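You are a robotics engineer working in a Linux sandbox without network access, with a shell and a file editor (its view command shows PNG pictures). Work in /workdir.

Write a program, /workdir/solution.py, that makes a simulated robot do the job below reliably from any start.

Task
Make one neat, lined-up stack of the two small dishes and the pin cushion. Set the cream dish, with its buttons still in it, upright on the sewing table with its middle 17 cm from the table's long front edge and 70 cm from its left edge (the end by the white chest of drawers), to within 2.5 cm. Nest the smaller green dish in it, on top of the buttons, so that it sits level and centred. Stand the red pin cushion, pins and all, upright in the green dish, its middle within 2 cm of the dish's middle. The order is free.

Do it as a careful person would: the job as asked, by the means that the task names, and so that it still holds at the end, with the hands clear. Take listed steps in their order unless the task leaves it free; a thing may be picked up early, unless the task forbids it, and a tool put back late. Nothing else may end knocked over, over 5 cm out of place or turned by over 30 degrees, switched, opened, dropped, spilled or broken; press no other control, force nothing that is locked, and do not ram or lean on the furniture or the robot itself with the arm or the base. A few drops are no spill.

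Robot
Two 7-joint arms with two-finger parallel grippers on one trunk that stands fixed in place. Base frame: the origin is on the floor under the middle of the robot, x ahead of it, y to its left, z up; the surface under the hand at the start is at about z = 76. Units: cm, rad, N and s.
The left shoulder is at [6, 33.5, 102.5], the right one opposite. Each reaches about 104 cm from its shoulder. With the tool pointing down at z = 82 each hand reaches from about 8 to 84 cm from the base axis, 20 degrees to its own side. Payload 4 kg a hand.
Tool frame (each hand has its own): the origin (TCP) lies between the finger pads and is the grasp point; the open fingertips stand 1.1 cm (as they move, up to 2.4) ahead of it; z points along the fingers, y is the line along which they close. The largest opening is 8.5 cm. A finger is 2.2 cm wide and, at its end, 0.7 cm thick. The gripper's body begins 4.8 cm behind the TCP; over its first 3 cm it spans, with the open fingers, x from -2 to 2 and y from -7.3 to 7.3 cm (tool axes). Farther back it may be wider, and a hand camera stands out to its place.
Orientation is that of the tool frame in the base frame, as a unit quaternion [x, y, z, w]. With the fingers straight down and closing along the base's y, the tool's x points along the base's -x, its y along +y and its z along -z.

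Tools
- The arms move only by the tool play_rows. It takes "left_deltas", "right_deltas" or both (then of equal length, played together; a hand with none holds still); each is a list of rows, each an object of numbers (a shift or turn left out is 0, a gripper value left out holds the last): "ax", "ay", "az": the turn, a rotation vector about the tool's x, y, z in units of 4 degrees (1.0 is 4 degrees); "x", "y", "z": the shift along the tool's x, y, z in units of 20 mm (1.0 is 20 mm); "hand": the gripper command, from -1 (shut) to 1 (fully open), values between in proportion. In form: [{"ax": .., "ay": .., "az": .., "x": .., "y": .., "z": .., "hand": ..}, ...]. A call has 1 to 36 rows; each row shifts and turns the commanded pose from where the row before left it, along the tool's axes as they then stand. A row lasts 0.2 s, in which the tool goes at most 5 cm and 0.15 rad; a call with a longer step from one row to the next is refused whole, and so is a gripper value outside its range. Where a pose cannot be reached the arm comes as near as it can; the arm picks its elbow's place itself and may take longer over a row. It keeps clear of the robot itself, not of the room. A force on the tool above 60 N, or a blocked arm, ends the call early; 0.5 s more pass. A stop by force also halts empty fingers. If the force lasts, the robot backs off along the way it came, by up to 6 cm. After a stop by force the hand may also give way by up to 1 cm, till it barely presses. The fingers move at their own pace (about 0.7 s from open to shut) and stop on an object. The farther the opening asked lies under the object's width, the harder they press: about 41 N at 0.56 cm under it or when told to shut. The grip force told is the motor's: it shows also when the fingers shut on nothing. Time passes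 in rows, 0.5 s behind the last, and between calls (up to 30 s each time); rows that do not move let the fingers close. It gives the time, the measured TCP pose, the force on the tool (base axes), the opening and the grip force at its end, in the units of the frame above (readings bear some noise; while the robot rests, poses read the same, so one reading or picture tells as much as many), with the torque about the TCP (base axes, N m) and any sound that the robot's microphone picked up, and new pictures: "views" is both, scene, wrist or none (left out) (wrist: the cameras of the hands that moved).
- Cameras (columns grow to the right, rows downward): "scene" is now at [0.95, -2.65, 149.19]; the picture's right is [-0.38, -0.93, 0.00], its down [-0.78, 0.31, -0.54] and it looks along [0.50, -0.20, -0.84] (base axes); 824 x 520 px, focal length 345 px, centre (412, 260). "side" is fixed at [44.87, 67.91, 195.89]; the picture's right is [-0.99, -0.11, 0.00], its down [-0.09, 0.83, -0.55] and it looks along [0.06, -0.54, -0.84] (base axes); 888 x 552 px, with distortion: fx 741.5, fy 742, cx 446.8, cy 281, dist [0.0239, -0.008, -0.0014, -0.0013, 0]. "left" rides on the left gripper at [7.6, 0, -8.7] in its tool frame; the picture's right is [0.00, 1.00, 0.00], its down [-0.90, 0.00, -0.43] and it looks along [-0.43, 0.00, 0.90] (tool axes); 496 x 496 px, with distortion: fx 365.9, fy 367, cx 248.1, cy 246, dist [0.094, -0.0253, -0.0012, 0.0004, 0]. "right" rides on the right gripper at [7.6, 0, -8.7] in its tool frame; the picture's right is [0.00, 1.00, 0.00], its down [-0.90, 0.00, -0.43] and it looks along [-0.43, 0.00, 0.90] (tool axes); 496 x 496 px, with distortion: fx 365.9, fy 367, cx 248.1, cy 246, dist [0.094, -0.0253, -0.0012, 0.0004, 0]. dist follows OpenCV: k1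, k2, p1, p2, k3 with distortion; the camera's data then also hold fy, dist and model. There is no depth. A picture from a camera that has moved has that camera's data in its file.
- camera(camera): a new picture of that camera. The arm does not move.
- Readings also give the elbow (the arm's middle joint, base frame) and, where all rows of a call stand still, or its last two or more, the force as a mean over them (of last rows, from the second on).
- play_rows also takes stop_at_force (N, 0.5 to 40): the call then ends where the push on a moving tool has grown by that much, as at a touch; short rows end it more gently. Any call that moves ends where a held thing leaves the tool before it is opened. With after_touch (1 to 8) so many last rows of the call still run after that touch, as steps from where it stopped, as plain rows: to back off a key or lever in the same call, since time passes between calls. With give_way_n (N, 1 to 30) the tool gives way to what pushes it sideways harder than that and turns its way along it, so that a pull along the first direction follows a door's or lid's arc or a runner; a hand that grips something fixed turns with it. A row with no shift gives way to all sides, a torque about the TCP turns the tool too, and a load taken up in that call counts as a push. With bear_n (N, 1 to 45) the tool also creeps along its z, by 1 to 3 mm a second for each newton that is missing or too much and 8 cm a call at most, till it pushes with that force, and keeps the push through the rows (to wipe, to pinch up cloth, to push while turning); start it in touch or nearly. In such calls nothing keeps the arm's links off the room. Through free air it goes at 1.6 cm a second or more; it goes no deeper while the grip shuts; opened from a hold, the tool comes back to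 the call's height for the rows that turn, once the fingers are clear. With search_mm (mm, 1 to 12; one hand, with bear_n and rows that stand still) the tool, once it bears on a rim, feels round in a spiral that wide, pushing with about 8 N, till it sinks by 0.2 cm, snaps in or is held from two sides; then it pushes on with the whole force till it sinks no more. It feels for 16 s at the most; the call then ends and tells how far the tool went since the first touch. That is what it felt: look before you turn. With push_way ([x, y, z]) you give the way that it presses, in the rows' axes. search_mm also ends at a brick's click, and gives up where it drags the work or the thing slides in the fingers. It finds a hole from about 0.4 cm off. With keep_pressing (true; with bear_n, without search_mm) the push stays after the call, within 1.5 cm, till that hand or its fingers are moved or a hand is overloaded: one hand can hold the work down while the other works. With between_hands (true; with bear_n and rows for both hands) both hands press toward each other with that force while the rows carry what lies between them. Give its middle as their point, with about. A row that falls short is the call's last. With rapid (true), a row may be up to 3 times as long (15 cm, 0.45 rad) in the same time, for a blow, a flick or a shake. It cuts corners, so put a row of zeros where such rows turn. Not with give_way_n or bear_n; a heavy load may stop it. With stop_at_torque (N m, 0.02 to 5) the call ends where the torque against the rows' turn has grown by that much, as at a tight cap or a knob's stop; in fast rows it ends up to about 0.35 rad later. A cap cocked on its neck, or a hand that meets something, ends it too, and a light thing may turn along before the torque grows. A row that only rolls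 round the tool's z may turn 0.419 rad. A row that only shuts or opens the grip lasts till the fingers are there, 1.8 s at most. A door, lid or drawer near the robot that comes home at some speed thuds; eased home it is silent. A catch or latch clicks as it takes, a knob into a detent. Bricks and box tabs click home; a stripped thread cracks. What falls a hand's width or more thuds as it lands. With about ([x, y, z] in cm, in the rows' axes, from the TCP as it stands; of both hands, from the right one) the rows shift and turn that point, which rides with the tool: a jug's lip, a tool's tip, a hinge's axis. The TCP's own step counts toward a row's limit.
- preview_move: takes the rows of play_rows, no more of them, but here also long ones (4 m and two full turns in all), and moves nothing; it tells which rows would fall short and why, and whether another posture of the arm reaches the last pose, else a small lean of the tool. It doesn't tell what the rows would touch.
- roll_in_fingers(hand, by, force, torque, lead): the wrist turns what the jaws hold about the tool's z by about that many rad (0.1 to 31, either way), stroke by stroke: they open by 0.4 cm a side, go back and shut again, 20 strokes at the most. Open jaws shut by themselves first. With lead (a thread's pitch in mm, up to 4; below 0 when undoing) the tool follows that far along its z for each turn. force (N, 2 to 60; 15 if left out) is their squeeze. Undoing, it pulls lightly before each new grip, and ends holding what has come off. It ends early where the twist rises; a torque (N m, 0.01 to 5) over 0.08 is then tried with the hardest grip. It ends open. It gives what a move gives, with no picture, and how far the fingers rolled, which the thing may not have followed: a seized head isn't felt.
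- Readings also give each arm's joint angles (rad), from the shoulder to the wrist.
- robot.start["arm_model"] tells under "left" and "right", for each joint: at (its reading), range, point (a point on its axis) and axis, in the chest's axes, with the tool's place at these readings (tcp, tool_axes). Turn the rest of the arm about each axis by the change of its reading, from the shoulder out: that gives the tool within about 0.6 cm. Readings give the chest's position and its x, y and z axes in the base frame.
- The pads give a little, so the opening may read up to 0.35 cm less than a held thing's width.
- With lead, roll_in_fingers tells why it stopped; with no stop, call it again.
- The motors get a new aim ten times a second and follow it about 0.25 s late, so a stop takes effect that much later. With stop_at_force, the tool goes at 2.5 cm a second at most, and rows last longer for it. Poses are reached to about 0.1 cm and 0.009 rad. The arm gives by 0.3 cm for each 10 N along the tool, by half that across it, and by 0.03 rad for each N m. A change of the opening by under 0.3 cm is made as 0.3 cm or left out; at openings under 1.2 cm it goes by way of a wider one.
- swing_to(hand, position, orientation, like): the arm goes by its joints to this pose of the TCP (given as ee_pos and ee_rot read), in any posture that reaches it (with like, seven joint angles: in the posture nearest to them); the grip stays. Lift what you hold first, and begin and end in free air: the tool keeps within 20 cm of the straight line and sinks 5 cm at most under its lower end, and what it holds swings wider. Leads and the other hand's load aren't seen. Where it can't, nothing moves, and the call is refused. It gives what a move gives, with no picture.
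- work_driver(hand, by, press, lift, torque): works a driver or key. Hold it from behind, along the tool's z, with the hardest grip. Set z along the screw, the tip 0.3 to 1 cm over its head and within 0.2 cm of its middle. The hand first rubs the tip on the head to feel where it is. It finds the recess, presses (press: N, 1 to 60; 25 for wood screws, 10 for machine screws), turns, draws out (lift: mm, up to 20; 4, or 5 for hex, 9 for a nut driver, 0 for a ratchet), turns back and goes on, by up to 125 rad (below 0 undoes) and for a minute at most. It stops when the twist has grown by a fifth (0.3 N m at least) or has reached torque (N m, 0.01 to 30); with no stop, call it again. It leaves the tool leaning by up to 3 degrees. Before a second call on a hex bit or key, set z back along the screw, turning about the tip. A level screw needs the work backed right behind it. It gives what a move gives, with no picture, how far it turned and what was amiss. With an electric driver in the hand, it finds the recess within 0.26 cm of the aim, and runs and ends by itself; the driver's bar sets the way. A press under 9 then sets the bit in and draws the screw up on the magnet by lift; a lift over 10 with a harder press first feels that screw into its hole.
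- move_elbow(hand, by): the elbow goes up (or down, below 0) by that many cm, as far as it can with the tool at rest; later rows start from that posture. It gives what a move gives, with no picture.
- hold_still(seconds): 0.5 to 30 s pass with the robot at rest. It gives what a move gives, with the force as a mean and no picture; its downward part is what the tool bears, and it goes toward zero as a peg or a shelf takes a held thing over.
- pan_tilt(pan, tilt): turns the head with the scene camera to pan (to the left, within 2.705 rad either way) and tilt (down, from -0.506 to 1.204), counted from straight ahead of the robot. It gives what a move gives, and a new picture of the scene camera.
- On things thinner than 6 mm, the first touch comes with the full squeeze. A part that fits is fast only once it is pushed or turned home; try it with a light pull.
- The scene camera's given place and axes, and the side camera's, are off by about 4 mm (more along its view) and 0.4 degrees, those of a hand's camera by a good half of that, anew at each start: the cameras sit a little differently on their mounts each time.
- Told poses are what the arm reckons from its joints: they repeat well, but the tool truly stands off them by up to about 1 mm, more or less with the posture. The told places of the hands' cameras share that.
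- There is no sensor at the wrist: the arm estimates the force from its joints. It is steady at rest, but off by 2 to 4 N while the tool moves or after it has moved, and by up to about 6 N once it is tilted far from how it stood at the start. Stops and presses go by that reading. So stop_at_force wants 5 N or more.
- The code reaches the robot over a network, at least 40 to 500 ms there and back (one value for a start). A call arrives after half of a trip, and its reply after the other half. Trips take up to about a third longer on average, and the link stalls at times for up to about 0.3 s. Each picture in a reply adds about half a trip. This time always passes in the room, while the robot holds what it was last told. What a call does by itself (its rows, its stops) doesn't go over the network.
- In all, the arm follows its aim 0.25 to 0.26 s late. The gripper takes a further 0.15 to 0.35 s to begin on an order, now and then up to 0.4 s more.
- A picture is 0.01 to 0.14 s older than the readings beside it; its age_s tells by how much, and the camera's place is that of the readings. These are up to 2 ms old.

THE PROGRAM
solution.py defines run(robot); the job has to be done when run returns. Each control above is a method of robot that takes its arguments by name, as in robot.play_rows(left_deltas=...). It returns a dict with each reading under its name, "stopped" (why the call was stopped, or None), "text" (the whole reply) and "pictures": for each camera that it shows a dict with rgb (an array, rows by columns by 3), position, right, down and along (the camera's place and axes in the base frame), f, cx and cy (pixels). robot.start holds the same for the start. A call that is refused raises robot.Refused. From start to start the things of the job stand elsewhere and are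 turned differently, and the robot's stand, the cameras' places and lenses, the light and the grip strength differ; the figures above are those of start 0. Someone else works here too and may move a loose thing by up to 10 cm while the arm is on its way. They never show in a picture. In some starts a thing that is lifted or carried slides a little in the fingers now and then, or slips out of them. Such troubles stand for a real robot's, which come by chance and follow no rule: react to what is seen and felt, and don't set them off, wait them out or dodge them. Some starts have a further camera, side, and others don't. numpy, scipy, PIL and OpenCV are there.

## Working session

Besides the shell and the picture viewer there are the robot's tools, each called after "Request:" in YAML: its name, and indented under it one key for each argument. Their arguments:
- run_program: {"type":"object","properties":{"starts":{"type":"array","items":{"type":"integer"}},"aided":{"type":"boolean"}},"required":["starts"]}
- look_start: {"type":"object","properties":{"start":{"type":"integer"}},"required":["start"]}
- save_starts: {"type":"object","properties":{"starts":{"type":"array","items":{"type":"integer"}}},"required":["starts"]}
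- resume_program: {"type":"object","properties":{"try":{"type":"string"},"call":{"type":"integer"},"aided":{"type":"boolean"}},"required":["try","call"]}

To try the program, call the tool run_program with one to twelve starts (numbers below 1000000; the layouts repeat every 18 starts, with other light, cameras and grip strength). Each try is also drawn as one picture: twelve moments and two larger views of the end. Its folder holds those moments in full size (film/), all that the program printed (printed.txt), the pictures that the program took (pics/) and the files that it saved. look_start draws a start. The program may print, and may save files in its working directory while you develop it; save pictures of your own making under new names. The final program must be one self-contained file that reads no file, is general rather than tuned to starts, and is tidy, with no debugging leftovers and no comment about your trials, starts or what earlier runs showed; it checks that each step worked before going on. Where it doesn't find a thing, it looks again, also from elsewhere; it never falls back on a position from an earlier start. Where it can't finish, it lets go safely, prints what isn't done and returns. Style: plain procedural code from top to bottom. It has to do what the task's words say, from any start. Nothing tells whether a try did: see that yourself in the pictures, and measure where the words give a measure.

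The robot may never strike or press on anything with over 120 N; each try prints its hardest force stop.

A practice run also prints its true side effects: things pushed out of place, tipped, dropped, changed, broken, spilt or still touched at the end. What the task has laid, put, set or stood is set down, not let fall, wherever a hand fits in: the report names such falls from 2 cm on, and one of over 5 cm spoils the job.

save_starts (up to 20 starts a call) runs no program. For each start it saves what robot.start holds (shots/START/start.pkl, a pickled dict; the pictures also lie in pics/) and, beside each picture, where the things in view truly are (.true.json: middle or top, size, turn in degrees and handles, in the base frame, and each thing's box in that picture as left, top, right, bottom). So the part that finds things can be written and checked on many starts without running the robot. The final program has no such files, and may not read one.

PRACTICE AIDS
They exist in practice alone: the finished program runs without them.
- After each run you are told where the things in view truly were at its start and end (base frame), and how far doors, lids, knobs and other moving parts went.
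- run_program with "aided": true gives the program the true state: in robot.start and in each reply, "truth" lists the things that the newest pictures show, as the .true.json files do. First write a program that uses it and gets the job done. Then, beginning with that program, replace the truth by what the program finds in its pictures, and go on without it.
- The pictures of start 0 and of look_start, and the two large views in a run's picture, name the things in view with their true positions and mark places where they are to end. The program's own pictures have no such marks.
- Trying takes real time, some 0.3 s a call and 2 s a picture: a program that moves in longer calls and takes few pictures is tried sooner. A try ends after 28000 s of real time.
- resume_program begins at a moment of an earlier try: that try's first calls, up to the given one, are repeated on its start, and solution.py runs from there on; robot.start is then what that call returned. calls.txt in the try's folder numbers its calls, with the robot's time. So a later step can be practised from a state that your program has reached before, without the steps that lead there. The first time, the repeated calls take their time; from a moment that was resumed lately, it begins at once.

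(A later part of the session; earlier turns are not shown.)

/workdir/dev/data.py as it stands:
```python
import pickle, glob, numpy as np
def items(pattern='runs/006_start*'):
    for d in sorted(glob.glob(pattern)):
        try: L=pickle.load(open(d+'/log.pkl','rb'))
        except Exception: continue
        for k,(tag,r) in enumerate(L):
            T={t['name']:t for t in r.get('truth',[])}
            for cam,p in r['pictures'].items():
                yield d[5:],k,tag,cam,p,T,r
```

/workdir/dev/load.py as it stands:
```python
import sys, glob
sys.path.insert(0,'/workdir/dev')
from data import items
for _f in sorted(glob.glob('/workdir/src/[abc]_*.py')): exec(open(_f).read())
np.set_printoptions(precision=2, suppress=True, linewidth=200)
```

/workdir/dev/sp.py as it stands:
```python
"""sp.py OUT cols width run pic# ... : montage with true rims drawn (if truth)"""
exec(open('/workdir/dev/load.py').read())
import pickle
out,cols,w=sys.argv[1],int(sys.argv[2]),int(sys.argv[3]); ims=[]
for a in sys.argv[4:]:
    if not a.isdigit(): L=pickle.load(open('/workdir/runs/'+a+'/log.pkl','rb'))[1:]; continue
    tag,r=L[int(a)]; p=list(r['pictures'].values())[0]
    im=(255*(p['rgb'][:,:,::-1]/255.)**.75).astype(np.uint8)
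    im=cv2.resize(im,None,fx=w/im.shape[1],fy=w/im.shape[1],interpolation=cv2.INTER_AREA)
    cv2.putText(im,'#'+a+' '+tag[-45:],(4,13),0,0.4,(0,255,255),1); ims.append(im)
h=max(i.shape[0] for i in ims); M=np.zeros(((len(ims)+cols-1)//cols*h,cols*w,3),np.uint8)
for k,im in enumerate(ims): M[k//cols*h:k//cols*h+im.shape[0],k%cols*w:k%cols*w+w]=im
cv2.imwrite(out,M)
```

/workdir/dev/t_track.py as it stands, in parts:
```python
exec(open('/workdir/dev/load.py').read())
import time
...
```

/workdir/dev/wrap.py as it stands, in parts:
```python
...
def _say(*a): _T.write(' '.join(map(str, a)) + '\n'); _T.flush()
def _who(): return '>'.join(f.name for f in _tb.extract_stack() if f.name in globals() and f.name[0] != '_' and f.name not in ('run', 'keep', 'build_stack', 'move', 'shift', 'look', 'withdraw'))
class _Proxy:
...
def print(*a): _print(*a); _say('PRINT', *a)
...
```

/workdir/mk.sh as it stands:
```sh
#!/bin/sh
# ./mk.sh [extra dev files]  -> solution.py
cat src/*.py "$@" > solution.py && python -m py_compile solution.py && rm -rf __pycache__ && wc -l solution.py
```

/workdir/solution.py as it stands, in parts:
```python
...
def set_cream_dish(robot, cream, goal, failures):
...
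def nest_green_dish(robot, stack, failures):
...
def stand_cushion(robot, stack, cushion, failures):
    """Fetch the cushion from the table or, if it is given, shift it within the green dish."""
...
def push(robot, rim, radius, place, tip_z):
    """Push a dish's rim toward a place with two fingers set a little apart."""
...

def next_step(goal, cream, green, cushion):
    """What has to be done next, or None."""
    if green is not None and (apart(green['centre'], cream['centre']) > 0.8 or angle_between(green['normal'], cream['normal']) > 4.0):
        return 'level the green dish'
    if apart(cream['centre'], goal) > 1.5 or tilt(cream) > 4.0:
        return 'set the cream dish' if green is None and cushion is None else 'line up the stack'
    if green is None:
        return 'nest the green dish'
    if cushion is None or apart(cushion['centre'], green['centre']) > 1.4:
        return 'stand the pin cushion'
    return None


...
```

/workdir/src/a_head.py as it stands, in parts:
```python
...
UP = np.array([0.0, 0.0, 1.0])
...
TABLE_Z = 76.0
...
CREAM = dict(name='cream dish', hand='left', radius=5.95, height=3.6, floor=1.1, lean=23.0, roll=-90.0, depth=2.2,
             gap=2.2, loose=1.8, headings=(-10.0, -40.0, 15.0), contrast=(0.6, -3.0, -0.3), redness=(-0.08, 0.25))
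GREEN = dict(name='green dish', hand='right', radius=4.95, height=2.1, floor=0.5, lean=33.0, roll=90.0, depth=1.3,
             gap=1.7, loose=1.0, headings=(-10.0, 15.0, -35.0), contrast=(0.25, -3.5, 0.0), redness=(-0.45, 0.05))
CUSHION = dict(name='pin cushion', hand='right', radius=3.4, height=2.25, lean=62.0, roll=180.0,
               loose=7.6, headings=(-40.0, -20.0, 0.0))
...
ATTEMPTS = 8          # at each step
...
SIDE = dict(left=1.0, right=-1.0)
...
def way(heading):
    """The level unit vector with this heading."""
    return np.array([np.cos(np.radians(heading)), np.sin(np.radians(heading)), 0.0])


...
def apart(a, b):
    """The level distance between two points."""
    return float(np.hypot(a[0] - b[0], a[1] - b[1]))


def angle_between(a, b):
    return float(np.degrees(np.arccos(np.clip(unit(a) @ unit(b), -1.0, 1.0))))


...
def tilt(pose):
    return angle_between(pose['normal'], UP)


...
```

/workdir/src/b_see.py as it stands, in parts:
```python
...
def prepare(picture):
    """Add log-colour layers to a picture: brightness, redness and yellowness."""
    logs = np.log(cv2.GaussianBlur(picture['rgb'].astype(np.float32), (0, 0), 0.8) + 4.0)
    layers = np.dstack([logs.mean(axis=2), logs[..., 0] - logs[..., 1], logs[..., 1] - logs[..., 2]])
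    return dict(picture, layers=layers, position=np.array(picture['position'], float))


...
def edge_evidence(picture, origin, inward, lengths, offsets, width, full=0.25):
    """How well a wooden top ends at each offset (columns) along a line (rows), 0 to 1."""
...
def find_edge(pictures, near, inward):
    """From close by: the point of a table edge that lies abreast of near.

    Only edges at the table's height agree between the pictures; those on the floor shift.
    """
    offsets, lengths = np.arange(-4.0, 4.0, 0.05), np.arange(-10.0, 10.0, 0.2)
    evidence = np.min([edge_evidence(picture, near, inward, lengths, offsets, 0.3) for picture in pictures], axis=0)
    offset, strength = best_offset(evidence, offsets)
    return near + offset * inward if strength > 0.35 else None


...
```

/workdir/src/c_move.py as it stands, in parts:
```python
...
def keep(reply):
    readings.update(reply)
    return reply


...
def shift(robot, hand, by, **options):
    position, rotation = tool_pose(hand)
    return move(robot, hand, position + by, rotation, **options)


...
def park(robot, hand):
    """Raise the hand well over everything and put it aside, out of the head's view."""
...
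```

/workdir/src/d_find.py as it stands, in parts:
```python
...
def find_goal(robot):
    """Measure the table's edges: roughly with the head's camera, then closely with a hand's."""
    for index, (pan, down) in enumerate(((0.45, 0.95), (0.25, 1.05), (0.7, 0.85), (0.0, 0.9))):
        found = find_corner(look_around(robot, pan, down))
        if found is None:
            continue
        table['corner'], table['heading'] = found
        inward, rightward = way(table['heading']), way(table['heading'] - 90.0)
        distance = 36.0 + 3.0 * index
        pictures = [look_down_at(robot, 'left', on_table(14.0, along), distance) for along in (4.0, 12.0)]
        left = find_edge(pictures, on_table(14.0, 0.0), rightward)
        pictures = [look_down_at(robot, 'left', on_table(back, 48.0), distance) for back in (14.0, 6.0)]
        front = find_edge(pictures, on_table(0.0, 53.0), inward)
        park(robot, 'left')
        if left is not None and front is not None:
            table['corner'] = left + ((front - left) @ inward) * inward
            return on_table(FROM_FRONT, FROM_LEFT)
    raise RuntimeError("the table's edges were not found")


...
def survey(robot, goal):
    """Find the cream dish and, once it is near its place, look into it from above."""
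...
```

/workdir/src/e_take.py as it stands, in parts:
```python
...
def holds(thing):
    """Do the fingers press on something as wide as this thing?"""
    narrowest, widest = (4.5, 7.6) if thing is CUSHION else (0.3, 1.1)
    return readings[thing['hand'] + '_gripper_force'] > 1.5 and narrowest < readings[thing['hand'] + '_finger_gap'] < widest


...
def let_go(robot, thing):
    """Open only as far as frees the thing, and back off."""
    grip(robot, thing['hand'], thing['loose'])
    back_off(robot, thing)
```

View /workdir/v/a.png

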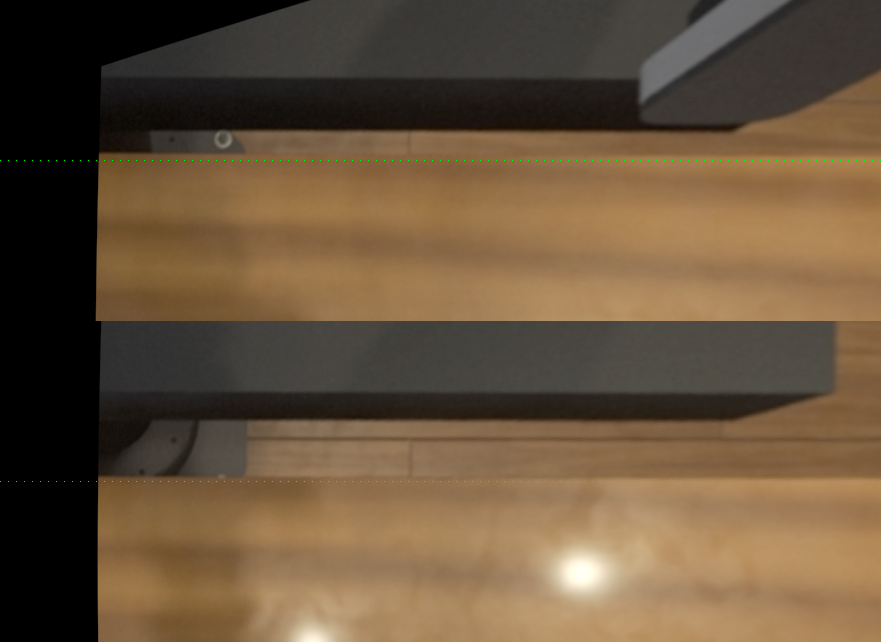

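```bash
cd /workdir; python - <<'E'
import re
s=open('src/b_see.py').read()
s=s.replace("""    Only edges at the table's height agree between the pictures; those on the floor shift.
    \"\"\"
    offsets, lengths = np.arange(-4.0, 4.0, 0.05), np.arange(-10.0, 10.0, 0.2)
    evidence = np.min([edge_evidence(picture, near, inward, lengths, offsets, 0.3) for picture in pictures], axis=0)
""","""    Only edges at the table's height agree between the pictures; those on the floor shift.
    Thin seams do not agree between the two widths.
    \"\"\"
    offsets, lengths = np.arange(-4.0, 4.0, 0.05), np.arange(-10.0, 10.0, 0.2)
    evidence = np.min([edge_evidence(picture, near, inward, lengths, offsets, width)
                       for picture in pictures for width in (0.25, 0.55)], axis=0)
""")
open('src/b_see.py','w').write(s)
s=open('src/d_find.py').read()
s=s.replace("for back in (14.0, 6.0)]","for back in (15.0, 8.0, 3.0)]")
open('src/d_find.py','w').write(s)
E
cat > dev/t_edge.py <<'E'
exec(open('/workdir/dev/load.py').read())
import pickle
L=pickle.load(open('/workdir/runs/008_start7/log.pkl','rb'))[1:]
P=[prepare(L[i][1]['pictures']['left']) for i in (1,2,3,4)]
print(find_edge(P[2:],np.array([20,22.,76]),way(0)), find_edge(P[:2],np.array([34,75.,76]),way(-90)))
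offs=np.arange(-4,4,.05)
print(np.min([edge_evidence(p,np.array([21,22.,76]),way(0),np.arange(-10,10,.2),offs,w) for p in P[2:] for w in (.25,.55)],0).mean(0)[::4])
E
python dev/t_edge.py; sed -n 61,250p runs/008_start7/trace.txt | sed -e 's/T:button dish/C/; s/T:pin dish/G/; s/T:pin cushion/P/; s/ q \[.*\]//' | cut -c1-170 | grep -v "carry r\|carry l" | tail -130
```

```text
[20.74 22.   76.  ] [34.   75.07 76.  ]
[0.04 0.06 0.12 0.3  0.41 0.49 0.46 0.12 0.16 0.06 0.2  0.25 0.07 0.03 0.02 0.02 0.03 0.18 0.56 0.62 0.3  0.02 0.05 0.11 0.19 0.23 0.17 0.1  0.07 0.08 0.09 0.1  0.05 0.02 0.   0.   0.   0.   0.
 0.01]
49 65.7 survey>look_down_at r [30.51, 5.89, 97.96] F [0.6, -0.2, -0.8] gap 8.52 0.1 
50 pic#20 right C [36.5, 4.9, 77.8] t0 G [69.5, -7.8, 77.1] t0 P [81.4, -18.5, 78.3] t0
      locate_dish -> {centre=[36.34 4.99 79.83] normal=[-0.00 0.00 1.00] share=1.00}
      locate_cushion -> None
      locate_dish -> None
      see_stack -> ({centre=[36.34 4.99 79.60] normal=[0.00 0.00 1.00] share=1.00}, None, None)
51 68.3 survey>park r [30.46, 5.9, 99.92] F [0.1, -0.7, -0.5] gap 8.52 0.0 
52 71.8 survey>park>swing r [28.0, -50.01, 107.97] F [0.4, -0.5, -1.5] gap 8.52 0.1 
      next_step -> nest the green dish
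53 pic#21 scene C [36.5, 4.9, 77.8] t0 G [69.5, -7.8, 77.1] t0 P [81.4, -18.5, 78.3] t0
54 pic#22 scene C [36.5, 4.9, 77.8] t0 G [69.5, -7.8, 77.1] t0 P [81.4, -18.5, 78.3] t0
      seek -> {centre=[68.31 -7.18 78.10] normal=[0.00 0.00 1.00] share=0.79}
      choose_heading -> -10.00
55 76.6 nest_green_dish>take>close_in_on_dish r [52.21, -4.51, 95.82] F [0.0, -1.1, -2.7] gap 8.52 0.0 
56 pic#23 right C [36.5, 4.9, 77.8] t0 G [69.5, -7.8, 77.1] t0 P [81.4, -18.5, 78.3] t0
      locate_dish -> {centre=[69.26 -7.55 77.95] normal=[-0.03 0.00 1.00] share=1.00}
57 78.8 nest_green_dish>take>close_in_on_dish r [58.46, -5.51, 87.43] F [-0.9, -2.4, -0.4] gap 8.52 0.0 
58 pic#24 right C [36.5, 4.9, 77.8] t0 G [69.5, -7.8, 77.1] t0 P [81.4, -18.5, 78.3] t0
      locate_dish -> {centre=[69.26 -7.50 78.06] normal=[-0.01 0.01 1.00] share=1.00}
59 80.5 nest_green_dish>take>close_in_on_dish r [61.97, -6.22, 81.99] F [-1.4, -1.3, -1.2] gap 1.68 0.0 
60 pic#25 right C [36.5, 4.9, 77.8] t0 G [69.5, -7.8, 77.1] t0 P [81.4, -18.5, 78.3] t0
      locate_dish -> {centre=[69.34 -7.60 77.99] normal=[-0.01 0.01 1.00] share=0.89}
61 83.2 nest_green_dish>take>close_in_on_dish r [63.97, -6.65, 79.07] F [-1.1, -1.2, 1.2] gap 1.68 0.1 
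62 pic#26 right C [36.5, 4.9, 77.8] t0 G [69.5, -7.8, 77.1] t0 P [81.4, -18.5, 78.3] t0
63 85.6 nest_green_dish>take>close_fingers>grip r [64.0, -6.66, 79.11] F [-1.5, -1.8, 2.9] gap 0.6 41.0 
64 pic#27 right C [36.5, 4.9, 77.8] t0 G [69.4, -7.7, 77.2] t2 P [81.4, -18.5, 78.3] t0
      close_fingers -> {centre=[0.24 3.60 3.55] normal=[0.01 0.55 -0.84]}
65 87.6 nest_green_dish>take r [64.05, -6.68, 81.6] F [-0.6, -1.8, -2.4] gap 0.6 40.9 
66 pic#28 right C [36.5, 4.9, 77.8] t0 G [69.5, -7.8, 79.7] t2 P [81.4, -18.5, 78.3] t0
      see_grasp -> {centre=[0.24 3.60 3.55] normal=[0.01 0.55 -0.84] score=0.91}
      choose_heading -> 85.00
68 pic#29 right C [36.5, 4.9, 77.8] t0 G [64.4, -5.6, 79.8] t2 P [81.4, -18.5, 78.3] t0
      see_grasp -> {centre=[0.24 3.60 3.50] normal=[0.01 0.55 -0.84] score=0.76}
70 pic#30 right C [36.5, 4.9, 77.8] t0 G [59.6, -3.6, 79.7] t2 P [81.4, -18.5, 78.3] t0
      see_grasp -> {centre=[0.17 3.60 3.40] normal=[0.01 0.55 -0.84] score=0.71}
72 pic#31 right C [36.5, 4.9, 77.8] t0 G [54.4, -1.4, 79.6] t2 P [81.4, -18.5, 78.3] t0
      see_grasp -> {centre=[0.15 3.54 3.58] normal=[0.01 0.55 -0.84] score=0.77}
74 pic#32 right C [36.5, 4.9, 77.8] t0 G [49.3, 0.7, 79.8] t2 P [81.4, -18.5, 78.3] t0
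      see_grasp -> {centre=[0.09 3.60 3.34] normal=[0.01 0.55 -0.84] score=0.76}
75 pic#33 scene C [36.5, 4.9, 77.8] t0 G [49.3, 0.7, 79.8] t2 P [81.4, -18.5, 78.3] t0
      choose_heading -> 85.00
78 pic#34 right C [36.5, 4.9, 77.8] t0 G [45.0, 2.4, 81.5] t2 P [81.4, -18.5, 78.3] t0
      see_grasp -> {centre=[0.24 3.57 3.17] normal=[0.01 0.55 -0.84] score=0.72}
80 pic#35 right C [36.5, 4.9, 77.8] t0 G [40.8, 4.0, 81.3] t1 P [81.4, -18.5, 78.3] t0
      see_grasp -> {centre=[0.21 3.59 3.09] normal=[0.01 0.55 -0.84] score=0.73}
82 pic#36 right C [36.5, 4.9, 77.8] t0 G [36.6, 5.7, 81.3] t1 P [81.4, -18.5, 78.3] t0
      see_grasp -> {centre=[0.22 3.60 3.54] normal=[0.01 0.55 -0.84] score=0.77}
84 pic#37 right C [36.5, 4.9, 77.8] t0 G [36.6, 5.4, 81.6] t1 P [81.4, -18.5, 78.3] t0
      see_grasp -> {centre=[0.22 3.60 3.39] normal=[0.01 0.55 -0.84] score=0.77}
85 105.0 nest_green_dish r [36.14, 0.36, 81.95] F [0.0, -1.3, -0.9] gap 0.57 40.8 
86 106.2 nest_green_dish>let_go>grip r [36.14, 0.33, 81.94] F [-0.3, -1.4, -0.8] gap 0.99 1.3 
87 108.4 nest_green_dish>let_go>back_off r [36.01, -1.27, 84.46] F [-1.5, -0.6, -2.6] gap 0.99 0.0 
88 109.6 nest_green_dish>let_go>back_off r [35.78, -3.94, 88.71] F [0.5, 0.5, -1.5] gap 0.99 0.1 
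89 111.3 nest_green_dish>park r [35.81, -3.95, 100.04] F [-2.7, 0.1, -2.9] gap 8.49 0.1 
90 120.1 nest_green_dish>park>swing r [28.02, -49.99, 107.96] F [-0.7, -0.6, -0.4] gap 8.49 0.1 
91 pic#38 scene C [36.5, 4.9, 77.8] t0 G [36.6, 4.7, 78.2] t0 P [81.4, -18.5, 78.3] t0
      seek -> {centre=[35.70 5.50 79.60] normal=[0.00 0.00 1.00] share=0.92}
92 124.7 survey>look_down_at r [30.23, 5.86, 98.17] F [-0.2, -1.5, -0.3] gap 8.49 0.1 
93 pic#39 right C [36.5, 4.9, 77.8] t0 G [36.6, 4.7, 78.2] t0 P [81.4, -18.5, 78.3] t0
      locate_dish -> {centre=[36.37 4.99 79.76] normal=[-0.01 0.00 1.00] share=1.00}
      locate_cushion -> None
      see_stack -> ({centre=[36.37 4.99 79.60] normal=[0.00 0.00 1.00] share=1.00}, {centre=[36.44 4.85 79.36] normal=[-0.01 0.00 1.00] share=1.00}, None)
94 129.2 survey>park>swing r [28.04, -49.97, 107.97] F [0.5, -0.9, 0.4] gap 8.49 0.0 
      next_step -> stand the pin cushion
95 pic#40 scene C [36.5, 4.9, 77.8] t0 G [36.6, 4.7, 78.2] t0 P [81.4, -18.5, 78.3] t0
96 pic#41 scene C [36.5, 4.9, 77.8] t0 G [36.6, 4.7, 78.2] t0 P [81.4, -18.5, 78.3] t0
      locate_cushion -> {centre=[80.93 -17.58 78.25] normal=[0.00 0.00 1.00] score=0.49}
      seek -> {centre=[80.93 -17.58 78.25] normal=[0.00 0.00 1.00] score=0.49}
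      choose_heading -> -40.00
97 137.9 stand_cushion>take>close_in_on_cushion>swing r [52.0, -5.99, 102.94] F [0.8, -1.7, -0.7] gap 8.49 0.1 
98 140.3 stand_cushion>take>close_in_on_cushion r [68.12, -6.81, 93.0] F [-0.4, -0.7, 0.8] gap 8.49 0.1 
99 pic#42 right C [36.5, 4.9, 77.8] t0 G [36.6, 4.7, 78.2] t0 P [81.4, -18.5, 78.3] t0
      locate_cushion -> {centre=[81.53 -18.18 78.25] normal=[0.00 0.00 1.00] score=0.51}
100 141.9 stand_cushion>take>close_in_on_cushion r [71.11, -9.47, 85.87] F [-1.6, -2.6, -0.7] gap 8.49 0.0 
101 pic#43 right C [36.5, 4.9, 77.8] t0 G [36.6, 4.7, 78.2] t0 P [81.4, -18.5, 78.3] t0
      locate_cushion -> {centre=[81.53 -18.18 78.25] normal=[0.00 0.00 1.00] score=0.52}
102 143.3 stand_cushion>take>close_in_on_cushion r [74.88, -12.64, 79.99] F [0.5, -1.7, 1.0] gap 8.49 0.1 
103 pic#44 right C [36.5, 4.9, 77.8] t0 G [36.6, 4.7, 78.2] t0 P [81.4, -18.5, 78.3] t0
      locate_cushion -> {centre=[81.53 -18.18 78.25] normal=[0.00 0.00 1.00] score=0.51}
104 145.1 stand_cushion>take>close_in_on_cushion r [76.54, -13.91, 78.81] F [-0.8, -1.3, 0.3] gap 8.49 0.0 
105 148.1 stand_cushion>take>close_in_on_cushion r [81.06, -17.83, 79.02] F [-1.9, -0.1, 0.6] gap 8.49 0.0 
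106 pic#45 right C [36.5, 4.9, 77.8] t0 G [36.6, 4.7, 78.2] t0 P [81.4, -18.5, 78.3] t0
      locate_cushion -> {centre=[81.38 -18.08 78.25] normal=[0.00 0.00 1.00] score=0.21}
107 149.7 stand_cushion>take>close_fingers>grip r [80.98, -17.76, 79.08] F [-2.5, -0.2, 1.8] gap 6.39 9.0 
108 pic#46 right C [36.5, 4.9, 77.8] t0 G [36.6, 4.7, 78.2] t0 P [81.6, -18.4, 78.3] t0
      close_fingers -> {centre=[-0.40 -0.04 1.00] normal=[0.88 -0.00 -0.47]}
109 151.7 stand_cushion>take r [81.04, -17.85, 81.51] F [-1.0, 0.0, -1.4] gap 6.39 8.3 
110 pic#47 right C [36.5, 4.9, 77.8] t0 G [36.6, 4.7, 78.2] t0 P [81.7, -18.5, 80.7] t0
      see_grasp -> {centre=[-0.40 -0.04 1.00] normal=[0.88 -0.00 -0.47] score=0.96}
112 pic#48 right C [36.5, 4.9, 77.8] t0 G [36.6, 4.7, 78.2] t0 P [77.1, -14.6, 80.9] t0
      see_grasp -> {centre=[-0.40 -0.04 1.00] normal=[0.88 -0.00 -0.47] score=0.96}
114 pic#49 right C [36.5, 4.9, 77.8] t0 G [36.6, 4.7, 78.2] t0 P [72.4, -10.9, 80.9] t0
      see_grasp -> {centre=[-0.32 -0.04 0.96] normal=[0.88 -0.00 -0.47] score=0.94}
      choose_heading -> 90.00
116 pic#50 right C [36.5, 4.9, 77.8] t0 G [36.6, 4.7, 78.2] t0 P [68.7, -9.2, 80.9] t0
      see_grasp -> {centre=[-0.32 -0.04 0.96] normal=[0.88 -0.00 -0.47] score=0.93}
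118 pic#51 right C [36.5, 4.9, 77.8] t0 G [36.6, 4.7, 78.2] t0 P [65.0, -7.4, 80.8] t0
      see_grasp -> {centre=[-0.40 -0.04 1.00] normal=[0.88 -0.00 -0.47] score=0.92}
120 pic#52 right C [36.5, 4.9, 77.8] t0 G [36.6, 4.7, 78.2] t0 P [61.0, -5.8, 80.8] t5
      see_grasp -> {centre=[-0.40 -0.04 1.00] normal=[0.88 -0.00 -0.47] score=0.75}
122 pic#53 right C [36.5, 4.9, 77.8] t0 G [36.6, 4.7, 78.2] t0 P [57.4, -4.3, 80.8] t5
      see_grasp -> {centre=[-0.28 -0.04 1.06] normal=[0.88 -0.00 -0.47] score=0.76}
124 pic#54 right C [36.5, 4.9, 77.8] t0 G [36.6, 4.7, 78.2] t0 P [53.5, -2.7, 80.7] t5
      see_grasp -> {centre=[-0.32 -0.04 0.96] normal=[0.88 -0.00 -0.47] score=0.76}
126 pic#55 right C [36.5, 4.9, 77.8] t0 G [36.6, 4.7, 78.2] t0 P [49.7, -0.9, 80.6] t5
      see_grasp -> {centre=[-0.28 -0.04 1.16] normal=[0.88 -0.00 -0.47] score=0.79}
127 pic#56 scene C [36.5, 4.9, 77.8] t0 G [36.6, 4.7, 78.2] t0 P [49.7, -0.9, 80.6] t5
      choose_heading -> 90.00
130 pic#57 right C [36.5, 4.9, 77.8] t0 G [36.6, 4.7, 78.2] t0 P [45.4, 0.7, 82.7] t9
      see_grasp -> {centre=[-0.40 -0.04 1.00] normal=[0.88 -0.00 -0.47] score=0.67}
132 pic#58 right C [36.5, 4.9, 77.8] t0 G [36.6, 4.7, 78.2] t0 P [41.0, 2.8, 82.7] t9
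      see_grasp -> {centre=[-0.32 -0.04 0.96] normal=[0.88 -0.00 -0.47] score=0.68}
134 pic#59 right C [36.5, 4.9, 77.8] t0 G [36.6, 4.7, 78.2] t0 P [36.8, 4.7, 82.6] t9
      see_grasp -> {centre=[-0.40 -0.04 1.00] normal=[0.88 -0.00 -0.47] score=0.65}
135 177.1 stand_cushion>lower r [36.63, 4.14, 81.08] F [-0.9, 1.0, -2.3] gap 6.36 7.1 stopped in row 10 (right hand): the force on the tool changed by as much as was aske
136 179.1 stand_cushion>let_go>grip r [36.55, 4.16, 81.15] F [-0.5, 0.6, -2.2] gap 7.68 0.4 
137 181.7 stand_cushion>let_go>back_off r [36.51, -1.2, 83.99] F [-0.8, -0.7, -3.4] gap 7.68 0.1 
138 182.7 stand_cushion>let_go>back_off r [36.49, -3.8, 85.41] F [-3.1, 1.5, -5.1] gap 8.52 0.0 
139 184.2 stand_cushion>park r [36.41, -3.82, 100.02] F [-2.2, -0.2, -4.4] gap 8.52 0.0 
140 193.7 stand_cushion>park>swing r [27.99, -50.03, 108.0] F [-0.2, -0.1, -1.6] gap 8.52 0.0 
141 pic#60 scene C [36.5, 4.9, 77.8] t0 G [36.6, 4.8, 78.2] t0 P [36.9, 4.3, 80.0] t0
      seek -> {centre=[35.68 5.50 79.60] normal=[0.00 0.00 1.00] share=0.75}
142 197.6 survey>look_down_at r [30.18, 6.13, 98.26] F [0.5, -1.8, -1.1] gap 8.52 0.0 
143 pic#61 right C [36.5, 4.9, 77.8] t0 G [36.6, 4.8, 78.2] t0 P [36.9, 4.3, 80.0] t0
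      locate_dish -> {centre=[36.32 5.02 79.79] normal=[-0.00 -0.00 1.00] share=0.96}
      locate_cushion -> {centre=[37.22 4.37 79.85] normal=[0.00 0.00 1.00] score=0.18}
      see_stack -> ({centre=[36.32 5.02 79.60] normal=[0.00 0.00 1.00] share=0.96}, {centre=[36.37 4.88 79.39] normal=[-0.00 -0.00 1.00] share=0.81}, {centre=[37.22 4.37 
144 201.3 survey>park>swing r [28.0, -50.02, 108.04] F [1.0, -1.5, -1.2] gap 8.52 0.1 
      next_step -> None
PRINT Done: the cream dish is 0.1 cm from its place, the green dish 0.1 cm and the cushion 1.0 cm off centre.
```

```bash
cd /workdir; python - <<'E'
s=open('src/f_job.py').read()
i=s.index('def next_step')
s=s[:i]+'''def steps_left(goal, cream, green, cushion):
    """What is still to be done, in order."""
    steps = []
    if green is not None and (apart(green['centre'], cream['centre']) > 0.8
                              or angle_between(green['normal'], cream['normal']) > 4.0):
        steps.append('level the green dish')
    if apart(cream['centre'], goal) > 1.5 or tilt(cream) > 4.0:
        steps.append('set the cream dish' if green is None and cushion is None else 'line up the stack')
    if green is None:
        steps.append('nest the green dish')
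    if green is None or cushion is None or apart(cushion['centre'], green['centre']) > 1.4:
        steps.append('stand the pin cushion')
    return steps


def try_step(robot, step, failures, goal, cream, green, cushion):
    if step == 'set the cream dish':
        set_cream_dish(robot, cream, goal, failures)
    elif step == 'nest the green dish':
        nest_green_dish(robot, cream['centre'], failures)
    elif step == 'stand the pin cushion':
        stand_cushion(robot, green['centre'], cushion, failures)
    elif step == 'level the green dish':
        push(robot, green['centre'], GREEN['radius'], cream['centre'], TABLE_Z + CREAM['height'] + 0.3)
    else:
        push(robot, cream['centre'], CREAM['radius'], goal, TABLE_Z + CREAM['height'] - 0.8)


def give_up(robot):
    """Set down whatever a hand still holds, and put both hands aside."""
    try:
        for thing in (CREAM, GREEN, CUSHION):
            if holds(thing):
                shift(robot, thing['hand'], -6.0 * UP, step=0.3, touch=7.0)
                let_go(robot, thing)
        for hand in SIDE:
            park(robot, hand)
    except robot.Refused as reason:
        print('The hands stay where they are: %s' % reason)


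def run(robot):
    """Look at the stack, make one try at the next step, and look again, till all is in place."""
    keep(robot.start)
    steps, tried = ['set the cream dish', 'nest the green dish', 'stand the pin cushion'], []
    try:
        for hand in SIDE:
            park(robot, hand)
        goal = find_goal(robot)
        while True:
            cream, green, cushion = survey(robot, goal)
            steps = steps_left(goal, cream, green, cushion)
            if not steps:
                break
            failures = tried.count(steps[0])
            if failures == ATTEMPTS:
                raise RuntimeError('%d tries failed' % ATTEMPTS)
            tried.append(steps[0])
            try_step(robot, steps[0], failures, goal, cream, green, cushion)
    except (RuntimeError, robot.Refused) as reason:
        print('Not done: %s (%s).' % (', '.join(steps), reason))
        give_up(robot)
        return
    print('Done: the cream dish is %.1f cm from its place, the green dish %.1f cm and the cushion %.1f cm off centre.'
          % (apart(cream['centre'], goal), apart(green['centre'], cream['centre']),
             apart(cushion['centre'], green['centre'])))
'''
open('src/f_job.py','w').write(s)
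s=open('dev/wrap.py').read()
s=s.replace("next_step","steps_left").replace("'build_stack'","'try_step'")
open('dev/wrap.py','w').write(s)
E
./mk.sh dev/wrap.py
```

```text
995 solution.py
```

Request:
run_program:
  starts: [8,9,10,11,12,13]
  aided: true

```text
start 8: the program ran to its end; ended at 90 s after 54 calls; force stops 0; side effects: none; picture: runs/009_start8/film.png
truly, at the start (base frame, cm): button dish middle [76.0, 24.0, 77.8], turned -90.0 degrees; sewing table top [33.5, -35.0, 76.0], turned -90.0 degrees; pin dish middle [67.9, -11.1, 77.1], turned 69.0 degrees; pin cushion middle [81.4, -18.5, 78.3], turned -90.0 degrees; needle bar middle [72.1, -33.8, 92.7], slid to 0.0 (shut 0.0, open 2.5); foot pressure dial middle [75.8, -24.3, 101.8], turned to -0.0 degrees (shut -60.0, open 60.0); red tension dial middle [69.0, -42.2, 102.6], turned to -0.0 degrees (shut -60.0, open 60.0); feed dog middle [72.0, -33.5, 86.9], slid to 0.0 (shut -0.3, open 0.3); green tension dial middle [69.0, -44.9, 102.6], turned to -0.0 degrees (shut -60.0, open 60.0); presser foot middle [73.8, -33.6, 88.7], slid to -0.0 (shut -0.1, open 0.5); pink thread middle [76.7, -34.5, 107.5]; yellow tension dial middle [69.0, -47.5, 102.6], turned to -0.0 degrees (shut -60.0, open 60.0); woven swatch middle [54.0, -3.1, 76.1], its own corners [[47.4, 0.9, 76.1], [48.0, -7.6, 76.1], [60.5, -7.0, 76.1], [59.9, 1.4, 76.1]], 100% lying open; white thread tail middle [77.9, -31.0, 87.2]; blue tension dial middle [69.0, -50.1, 102.6], turned to -0.0 degrees (shut -60.0, open 60.0); serger middle [79.5, -45.2, 100.5], turned -90.0 degrees
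truly, at the end (base frame, cm): button dish middle [76.0, 24.0, 77.8], turned -90.0 degrees; sewing table top [33.5, -35.0, 76.0], turned -90.0 degrees; pin dish middle [67.9, -11.1, 77.1], turned 69.0 degrees; pin cushion middle [81.4, -18.5, 78.3], turned -90.0 degrees; blue tension dial middle [69.0, -50.1, 102.6], turned to -0.0 degrees (shut -60.0, open 60.0); pedal middle [54.2, -65.0, 79.7], turned to -0.0 degrees (shut 0.0, open 12.0); yellow tension dial middle [69.0, -47.5, 102.6], turned to -0.0 degrees (shut -60.0, open 60.0); green tension dial middle [69.0, -44.9, 102.6], turned to -0.0 degrees (shut -60.0, open 60.0); red tension dial middle [69.0, -42.2, 102.6], turned to -0.0 degrees (shut -60.0, open 60.0); foot control middle [54.2, -65.0, 76.9], turned -90.0 degrees; front cover middle [61.7, -48.0, 78.6], turned to 90.0 degrees (shut 0.0, open 90.0)
truly, parts that move: needle bar slides from 0 (shut) to 25 (open) mm: 0 at the start, 0 to 0 on the way, 0 at the end; foot pressure dial turns from -60 (shut) to 60 (open) degrees: -0 at the start, -0 to -0 on the way, -0 at the end; red tension dial turns from -60 (shut) to 60 (open) degrees: -0 at the start, -0 to -0 on the way, -0 at the end; feed dog slides from -3 (shut) to 3 (open) mm: 0 at the start, 0 to 0 on the way, 0 at the end; green tension dial turns from -60 (shut) to 60 (open) degrees: -0 at the start, -0 to -0 on the way, -0 at the end; presser foot slides from -1 (shut) to 5 (open) mm: -0 at the start, -0 to -0 on the way, -0 at the end; yellow tension dial turns from -60 (shut) to 60 (open) degrees: -0 at the start, -0 to -0 on the way, -0 at the end; blue tension dial turns from -60 (shut) to 60 (open) degrees: -0 at the start, -0 to -0 on the way, -0 at the end
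Not done: set the cream dish, nest the green dish, stand the pin cushion (the table's edges were not found).

start 9: the program ran to its end; ended at 94 s after 54 calls; force stops 0; side effects: none; picture: runs/009_start9/film.png
truly, at the start (base frame, cm): button dish middle [81.0, 19.0, 77.8], turned -90.0 degrees; sewing table top [38.5, -40.0, 76.0], turned -90.0 degrees; pin dish middle [72.9, -16.8, 77.1], turned 137.0 degrees; pin cushion middle [86.4, -23.4, 78.3], turned -90.0 degrees; striped fabric middle [66.7, 48.6, 77.3], its own corners [[54.3, 63.1, 77.3], [54.6, 35.7, 77.5], [77.4, 35.0, 77.3], [77.0, 62.3, 77.3]], 100% lying open; wool pressing mat top [66.5, 49.0, 77.2], turned -90.0 degrees; woven swatch middle [59.0, -8.1, 76.1], its own corners [[52.4, -4.1, 76.1], [53.0, -12.6, 76.1], [65.5, -12.0, 76.1], [64.9, -3.6, 76.1]], 100% lying open; foot pressure dial middle [80.8, -29.3, 101.8], turned to -0.0 degrees (shut -60.0, open 60.0); red tension dial middle [74.1, -47.2, 102.6], turned to -0.0 degrees (shut -60.0, open 60.0); needle bar middle [77.1, -38.8, 92.7], slid to 0.0 (shut 0.0, open 2.5); pink thread middle [81.7, -39.5, 107.5]
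truly, at the end (base frame, cm): button dish middle [81.0, 19.0, 77.8], turned -90.0 degrees; sewing table top [38.5, -40.0, 76.0], turned -90.0 degrees; pin dish middle [72.9, -16.8, 77.1], turned 137.0 degrees; pin cushion middle [86.4, -23.4, 78.3], turned -90.0 degrees
truly, parts that move: foot pressure dial turns from -60 (shut) to 60 (open) degrees: -0 at the start, -0 to -0 on the way, -0 at the end; red tension dial turns from -60 (shut) to 60 (open) degrees: -0 at the start, -0 to -0 on the way, -0 at the end; needle bar slides from 0 (shut) to 25 (open) mm: 0 at the start, 0 to 0 on the way, 0 at the end; tweezer leg turns from 0 (shut) to 5 (open) degrees: -0 at the start, -0 to -0 on the way, -0 at the end
Not done: set the cream dish, nest the green dish, stand the pin cushion (the table's edges were not found).

start 10: the program ran to its end; ended at 266 s after 191 calls; force stops 0; side effects: none; picture: runs/009_start10/film.png
truly, at the start (base frame, cm): button dish middle [81.0, 14.0, 77.8], turned -90.0 degrees; sewing table top [38.5, -45.0, 76.0], turned -90.0 degrees; pin dish middle [75.8, -20.0, 77.1], turned 3.0 degrees; pin cushion middle [86.4, -28.5, 78.3], turned -90.0 degrees; fabric offcut middle [59.5, 17.2, 76.1], its own corners [[54.7, 18.2, 76.1], [55.1, 15.8, 76.1], [64.3, 16.3, 76.1], [63.8, 18.8, 76.1]], 100% lying open; fabric offcut middle [59.4, 21.1, 76.1], its own corners [[55.0, 23.3, 76.1], [54.8, 20.8, 76.1], [63.8, 19.0, 76.1], [64.0, 21.5, 76.1]], 100% lying open; jersey swatch middle [59.0, 9.4, 76.0], its own corners [[52.5, 13.5, 76.0], [52.9, 5.0, 76.0], [65.4, 5.3, 76.0], [65.0, 13.8, 76.0]], 100% lying open; needle air button middle [74.6, -39.0, 98.3], slid to -0.0 (shut 0.0, open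 0.3); tailors chalk middle [70.2, 14.6, 76.3], turned -60.0 degrees; tailors chalk middle [70.3, 8.5, 76.3], turned -90.0 degrees; woven swatch middle [59.5, -1.6, 76.1], its own corners [[53.6, 3.3, 76.1], [52.9, -5.1, 76.1], [65.3, -6.5, 76.1], [66.0, 1.9, 76.1]], 100% lying open; red tension dial middle [74.0, -52.2, 102.6], turned to -0.0 degrees (shut -60.0, open 60.0); foot pressure dial middle [80.8, -34.3, 101.8], turned to -0.0 degrees (shut -60.0, open 60.0); needle bar middle [77.1, -43.8, 92.7], slid to 0.0 (shut 0.0, open 2.5); green tension dial middle [74.0, -54.9, 102.6], turned to -0.0 degrees (shut -60.0, open 60.0); woven swatch middle [59.0, -13.1, 76.1], its own corners [[52.4, -9.1, 76.1], [53.0, -17.6, 76.1], [65.5, -17.0, 76.1], [64.9, -8.6, 76.1]], 100% lying open
truly, at the end (base frame, cm): button dish middle [43.1, -5.1, 77.8], turned -163.0 degrees; sewing table top [38.5, -45.0, 76.0], turned -90.0 degrees; pin dish middle [43.2, -5.0, 78.2], turned 177.0 degrees; pin cushion middle [42.7, -5.4, 80.0], turned 31.0 degrees
truly, parts that move: needle air button slides from 0 (shut) to 3 (open) mm: -0 at the start, -0 to -0 on the way, -0 at the end; red tension dial turns from -60 (shut) to 60 (open) degrees: -0 at the start, -0 to -0 on the way, -0 at the end; foot pressure dial turns from -60 (shut) to 60 (open) degrees: -0 at the start, -0 to -0 on the way, -0 at the end; needle bar slides from 0 (shut) to 25 (open) mm: 0 at the start, 0 to 0 on the way, 0 at the end; green tension dial turns from -60 (shut) to 60 (open) degrees: -0 at the start, -0 to -0 on the way, -0 at the end; yellow tension dial turns from -60 (shut) to 60 (open) degrees: -0 at the start, -0 to -0 on the way, -0 at the end; feed dog slides from -3 (shut) to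 3 (open) mm: 0 at the start, 0 to 0 on the way, 0 at the end; presser foot slides from -1 (shut) to 5 (open) mm: -0 at the start, -0 to -0 on the way, -0 at the end
The green dish cannot be carried on; putting it down.
Done: the cream dish is 0.3 cm from its place, the green dish 0.1 cm and the cushion 0.3 cm off centre.

start 11: the program ran to its end; ended at 234 s after 149 calls; force stops 0; side effects: none; picture: runs/009_start11/film.png
truly, at the start (base frame, cm): button dish middle [81.0, 19.0, 77.8], turned -90.0 degrees; sewing table top [38.5, -40.0, 76.0], turned -90.0 degrees; pin dish middle [74.3, -17.8, 77.1], turned -110.0 degrees; pin cushion middle [86.4, -23.5, 78.3], turned -90.0 degrees; fabric offcut middle [59.5, 22.2, 76.1], its own corners [[54.7, 23.2, 76.1], [55.1, 20.8, 76.1], [64.3, 21.3, 76.1], [63.8, 23.8, 76.1]], 100% lying open; fabric offcut middle [59.4, 26.1, 76.1], its own corners [[55.0, 28.3, 76.1], [54.8, 25.8, 76.1], [63.8, 24.0, 76.1], [64.0, 26.5, 76.1]], 100% lying open; jersey swatch middle [59.0, 14.4, 76.0], its own corners [[52.5, 18.5, 76.0], [52.9, 10.0, 76.0], [65.4, 10.3, 76.0], [65.0, 18.8, 76.0]], 100% lying open; tailors chalk middle [70.3, 19.6, 76.3], turned -60.0 degrees; woven swatch middle [59.5, 3.4, 76.1], its own corners [[53.6, 8.3, 76.1], [52.9, -0.1, 76.1], [65.3, -1.5, 76.1], [66.0, 6.9, 76.1]], 100% lying open; tailors chalk middle [70.3, 13.5, 76.3], turned -90.0 degrees; woven swatch middle [59.0, -8.1, 76.1], its own corners [[52.4, -4.1, 76.1], [53.0, -12.6, 76.1], [65.5, -12.0, 76.1], [64.9, -3.6, 76.1]], 100% lying open; tweezers middle [68.8, -2.0, 76.4], turned -90.0 degrees; button middle [78.8, 18.3, 76.9], turned 110.0 degrees; tweezer leg middle [68.2, -1.2, 76.4],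 turned to -0.0 degrees (shut 0.0, open 5.0); lint brush middle [72.1, 1.8, 76.5], turned -85.0 degrees; button middle [79.6, 20.9, 76.9], turned 60.0 degrees
truly, at the end (base frame, cm): button dish middle [43.3, 0.1, 77.8], turned -164.0 degrees; sewing table top [38.5, -40.0, 76.0], turned -90.0 degrees; pin dish middle [43.1, 0.1, 78.2], turned -19.0 degrees; pin cushion middle [43.6, 0.2, 80.0], turned 34.0 degrees
truly, parts that move: tweezer leg turns from 0 (shut) to 5 (open) degrees: -0 at the start, -0 to -0 on the way, -0 at the end; foot pressure dial turns from -60 (shut) to 60 (open) degrees: -0 at the start, -0 to -0 on the way, -0 at the end; needle bar slides from 0 (shut) to 25 (open) mm: 0 at the start, 0 to 0 on the way, 0 at the end; red tension dial turns from -60 (shut) to 60 (open) degrees: -0 at the start, -0 to -0 on the way, -0 at the end; needle air button slides from 0 (shut) to 3 (open) mm: -0 at the start, -0 to -0 on the way, -0 at the end
Done: the cream dish is 0.2 cm from its place, the green dish 0.1 cm and the cushion 1.1 cm off centre.

start 12: the program ran to its end; ended at 98 s after 54 calls; force stops 0; side effects: none; picture: runs/009_start12/film.png
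truly, at the start (base frame, cm): button dish middle [81.0, 14.0, 77.8], turned -90.0 degrees; sewing table top [38.5, -45.0, 76.0], turned -90.0 degrees; pin dish middle [72.8, -20.3, 77.1], turned -84.0 degrees; pin cushion middle [86.4, -28.5, 78.3], turned -90.0 degrees; woven swatch middle [59.0, -13.1, 76.1], its own corners [[52.4, -9.1, 76.1], [53.0, -17.6, 76.1], [65.5, -17.0, 76.1], [64.9, -8.6, 76.1]], 100% lying open; foot pressure dial middle [80.8, -34.3, 101.8], turned to -0.0 degrees (shut -60.0, open 60.0); woven swatch middle [59.5, -1.6, 76.1], its own corners [[53.6, 3.3, 76.1], [52.9, -5.1, 76.1], [65.3, -6.5, 76.1], [66.0, 1.9, 76.1]], 100% lying open; tweezer leg middle [68.2, -6.2, 76.4], turned to -0.0 degrees (shut 0.0, open 5.0); tweezers middle [68.8, -7.0, 76.4], turned -90.0 degrees; red tension dial middle [74.0, -52.2, 102.6], turned to -0.0 degrees (shut -60.0, open 60.0); presser foot middle [78.8, -43.6, 88.7], slid to -0.0 (shut -0.1, open 0.5); pink thread middle [81.7, -44.5, 107.5]; lint brush middle [72.1, -3.2, 76.5], turned -85.0 degrees; button pin middle [84.2, -28.7, 80.4], turned -103.0 degrees; button pin middle [84.3, -27.4, 79.6], turned -175.0 degrees; green tension dial middle [74.0, -54.9, 102.6], turned to -0.0 degrees (shut -60.0, open 60.0)
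truly, at the end (base frame, cm): button dish middle [81.0, 14.0, 77.8], turned -90.0 degrees; sewing table top [38.5, -45.0, 76.0], turned -90.0 degrees; pin dish middle [72.8, -20.3, 77.1], turned -84.0 degrees; pin cushion middle [86.4, -28.5, 78.3], turned -90.0 degrees
truly, parts that move: foot pressure dial turns from -60 (shut) to 60 (open) degrees: -0 at the start, -0 to -0 on the way, -0 at the end; tweezer leg turns from 0 (shut) to 5 (open) degrees: -0 at the start, -0 to -0 on the way, -0 at the end; red tension dial turns from -60 (shut) to 60 (open) degrees: -0 at the start, -0 to -0 on the way, -0 at the end; presser foot slides from -1 (shut) to 5 (open) mm: -0 at the start, -0 to -0 on the way, -0 at the end; green tension dial turns from -60 (shut) to 60 (open) degrees: -0 at the start, -0 to -0 on the way, -0 at the end
Not done: set the cream dish, nest the green dish, stand the pin cushion (the table's edges were not found).

start 13: the program ran to its end; ended at 316 s after 193 calls; force stops 0; side effects: none; picture: runs/009_start13/film.png
truly, at the start (base frame, cm): button dish middle [81.0, 24.0, 77.8], turned -90.0 degrees; sewing table top [38.5, -35.0, 76.0], turned -90.0 degrees; pin dish middle [72.6, -11.3, 77.1], turned 1.0 degrees; pin cushion middle [86.4, -18.5, 78.3], turned -90.0 degrees; needle air button middle [74.6, -29.0, 98.3], slid to -0.0 (shut 0.0, open 0.3); jersey swatch middle [59.0, 19.4, 76.0], its own corners [[52.5, 23.5, 76.0], [52.9, 15.0, 76.0], [65.4, 15.3, 76.0], [65.0, 23.8, 76.0]], 100% lying open; fabric offcut middle [59.5, 27.2, 76.1], its own corners [[54.7, 28.2, 76.1], [55.1, 25.8, 76.1], [64.3, 26.3, 76.1], [63.8, 28.8, 76.1]], 100% lying open; fabric offcut middle [59.4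, 31.1, 76.1], its own corners [[55.0, 33.3, 76.1], [54.8, 30.8, 76.1], [63.8, 29.0, 76.1], [64.0, 31.5, 76.1]], 100% lying open; red tension dial middle [74.0, -42.2, 102.6], turned to -0.0 degrees (shut -60.0, open 60.0); woven swatch middle [59.5, 8.4, 76.1], its own corners [[53.6, 13.3, 76.1], [52.9, 4.9, 76.1], [65.3, 3.5, 76.1], [66.0, 11.9, 76.1]], 100% lying open; foot pressure dial middle [80.8, -24.3, 101.8], turned to -0.0 degrees (shut -60.0, open 60.0); green tension dial middle [74.0, -44.9, 102.6], turned to -0.0 degrees (shut -60.0, open 60.0); tailors chalk middle [70.3, 24.6, 76.3], turned -60.0 degrees; tailors chalk middle [70.3, 18.5, 76.3], turned -90.0 degrees; feed dog middle [77.0, -33.5, 86.9], slid to 0.0 (shut -0.3, open 0.3); presser foot middle [78.8, -33.6, 88.7], slid to -0.0 (shut -0.1, open 0.5)
truly, at the end (base frame, cm): button dish middle [43.4, 5.1, 77.8], turned -169.0 degrees; sewing table top [38.5, -35.0, 76.0], turned -90.0 degrees; pin dish middle [43.2, 5.1, 78.2], turned 100.0 degrees; pin cushion middle [43.0, 4.8, 80.0], turned 38.0 degrees; pedal middle [59.2, -65.0, 79.7], turned to -0.0 degrees (shut 0.0, open 12.0)
truly, parts that move: needle air button slides from 0 (shut) to 3 (open) mm: -0 at the start, -0 to -0 on the way, -0 at the end; red tension dial turns from -60 (shut) to 60 (open) degrees: -0 at the start, -0 to -0 on the way, -0 at the end; foot pressure dial turns from -60 (shut) to 60 (open) degrees: -0 at the start, -0 to -0 on the way, -0 at the end; green tension dial turns from -60 (shut) to 60 (open) degrees: -0 at the start, -0 to -0 on the way, -0 at the end; feed dog slides from -3 (shut) to 3 (open) mm: 0 at the start, 0 to 0 on the way, 0 at the end; presser foot slides from -1 (shut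) to 5 (open) mm: -0 at the start, -0 to -0 on the way, -0 at the end; yellow tension dial turns from -60 (shut) to 60 (open) degrees: -0 at the start, -0 to -0 on the way, -0 at the end; blue tension dial turns from -60 (shut) to 60 (open) degrees: -0 at the start, -0 to -0 on the way, -0 at the end
The pin cushion is not where it was; looking for it again.
Done: the cream dish is 0.3 cm from its place, the green dish 0.2 cm and the cushion 0.4 cm off centre.
```

```bash
cd /workdir; for s in 8 9 10 11 12 13; do echo == $s; grep "find_corner\|find_edge\|find_goal ->" runs/009_start$s/trace.txt | tr -s ' ' | tr '\n' ';'; echo; done; python dev/sp.py v/a.png 5 300 009_start8 1 2 3 4 5 009_start9 1 2 3 4 5 009_start12 1 2 3 4 5 009_start13 1 2 3 4 5
```

```text
== 8
 find_corner -> ([21.34 75.76 76.00], -0.50); find_edge -> [35.33 74.98 76.00]; find_edge -> None; find_corner -> ([21.48 75.70 76.00], -0.50); find_edge -> [35.48 74.98 76.00]; find_edge -> None; find_corner -> ([21.14 75.77 76.00], -0.50); find_edge -> [35.13 75.00 76.00]; find_edge -> None; find_corner -> ([21.56 75.87 76.00], -0.50); find_edge -> [35.55 75.00 76.00]; find_edge -> None;
== 9
 find_corner -> ([25.68 69.95 76.00], 0.50); find_edge -> [39.68 69.66 76.00]; find_edge -> None; find_corner -> ([25.57 69.96 76.00], 0.50); find_edge -> [39.58 69.59 76.00]; find_edge -> None; find_corner -> ([25.70 69.98 76.00], 0.50); find_edge -> [39.70 69.63 76.00]; find_edge -> None; find_corner -> ([26.05 70.00 76.00], 0.00); find_edge -> [40.05 69.61 76.00]; find_edge -> None;
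== 10
 find_corner -> ([25.71 64.14 76.00], 0.00); find_edge -> [39.71 64.75 76.00]; find_edge -> [26.21 11.14 76.00]; find_goal -> [43.21 -5.25 76.00];
== 11
 find_corner -> ([26.05 70.84 76.00], 0.50); find_edge -> [40.06 70.01 76.00]; find_edge -> [26.16 17.84 76.00]; find_goal -> [43.32 0.03 76.00];
== 12
 find_corner -> ([26.67 65.29 76.00], 0.00); find_edge -> [40.67 64.88 76.00]; find_edge -> None; find_corner -> ([26.64 65.15 76.00], 0.00); find_edge -> [40.64 64.90 76.00]; find_edge -> None; find_corner -> ([26.67 65.45 76.00], 0.00); find_edge -> [40.67 64.90 76.00]; find_edge -> None; find_corner -> ([26.59 64.99 76.00], 0.00); find_edge -> [40.59 64.91 76.00]; find_edge -> None;
== 13
 find_corner -> ([25.25 75.96 76.00], 0.50); find_edge -> [39.26 74.89 76.00]; find_edge -> [26.25 22.96 76.00]; find_goal -> [43.41 4.92 76.00];
```

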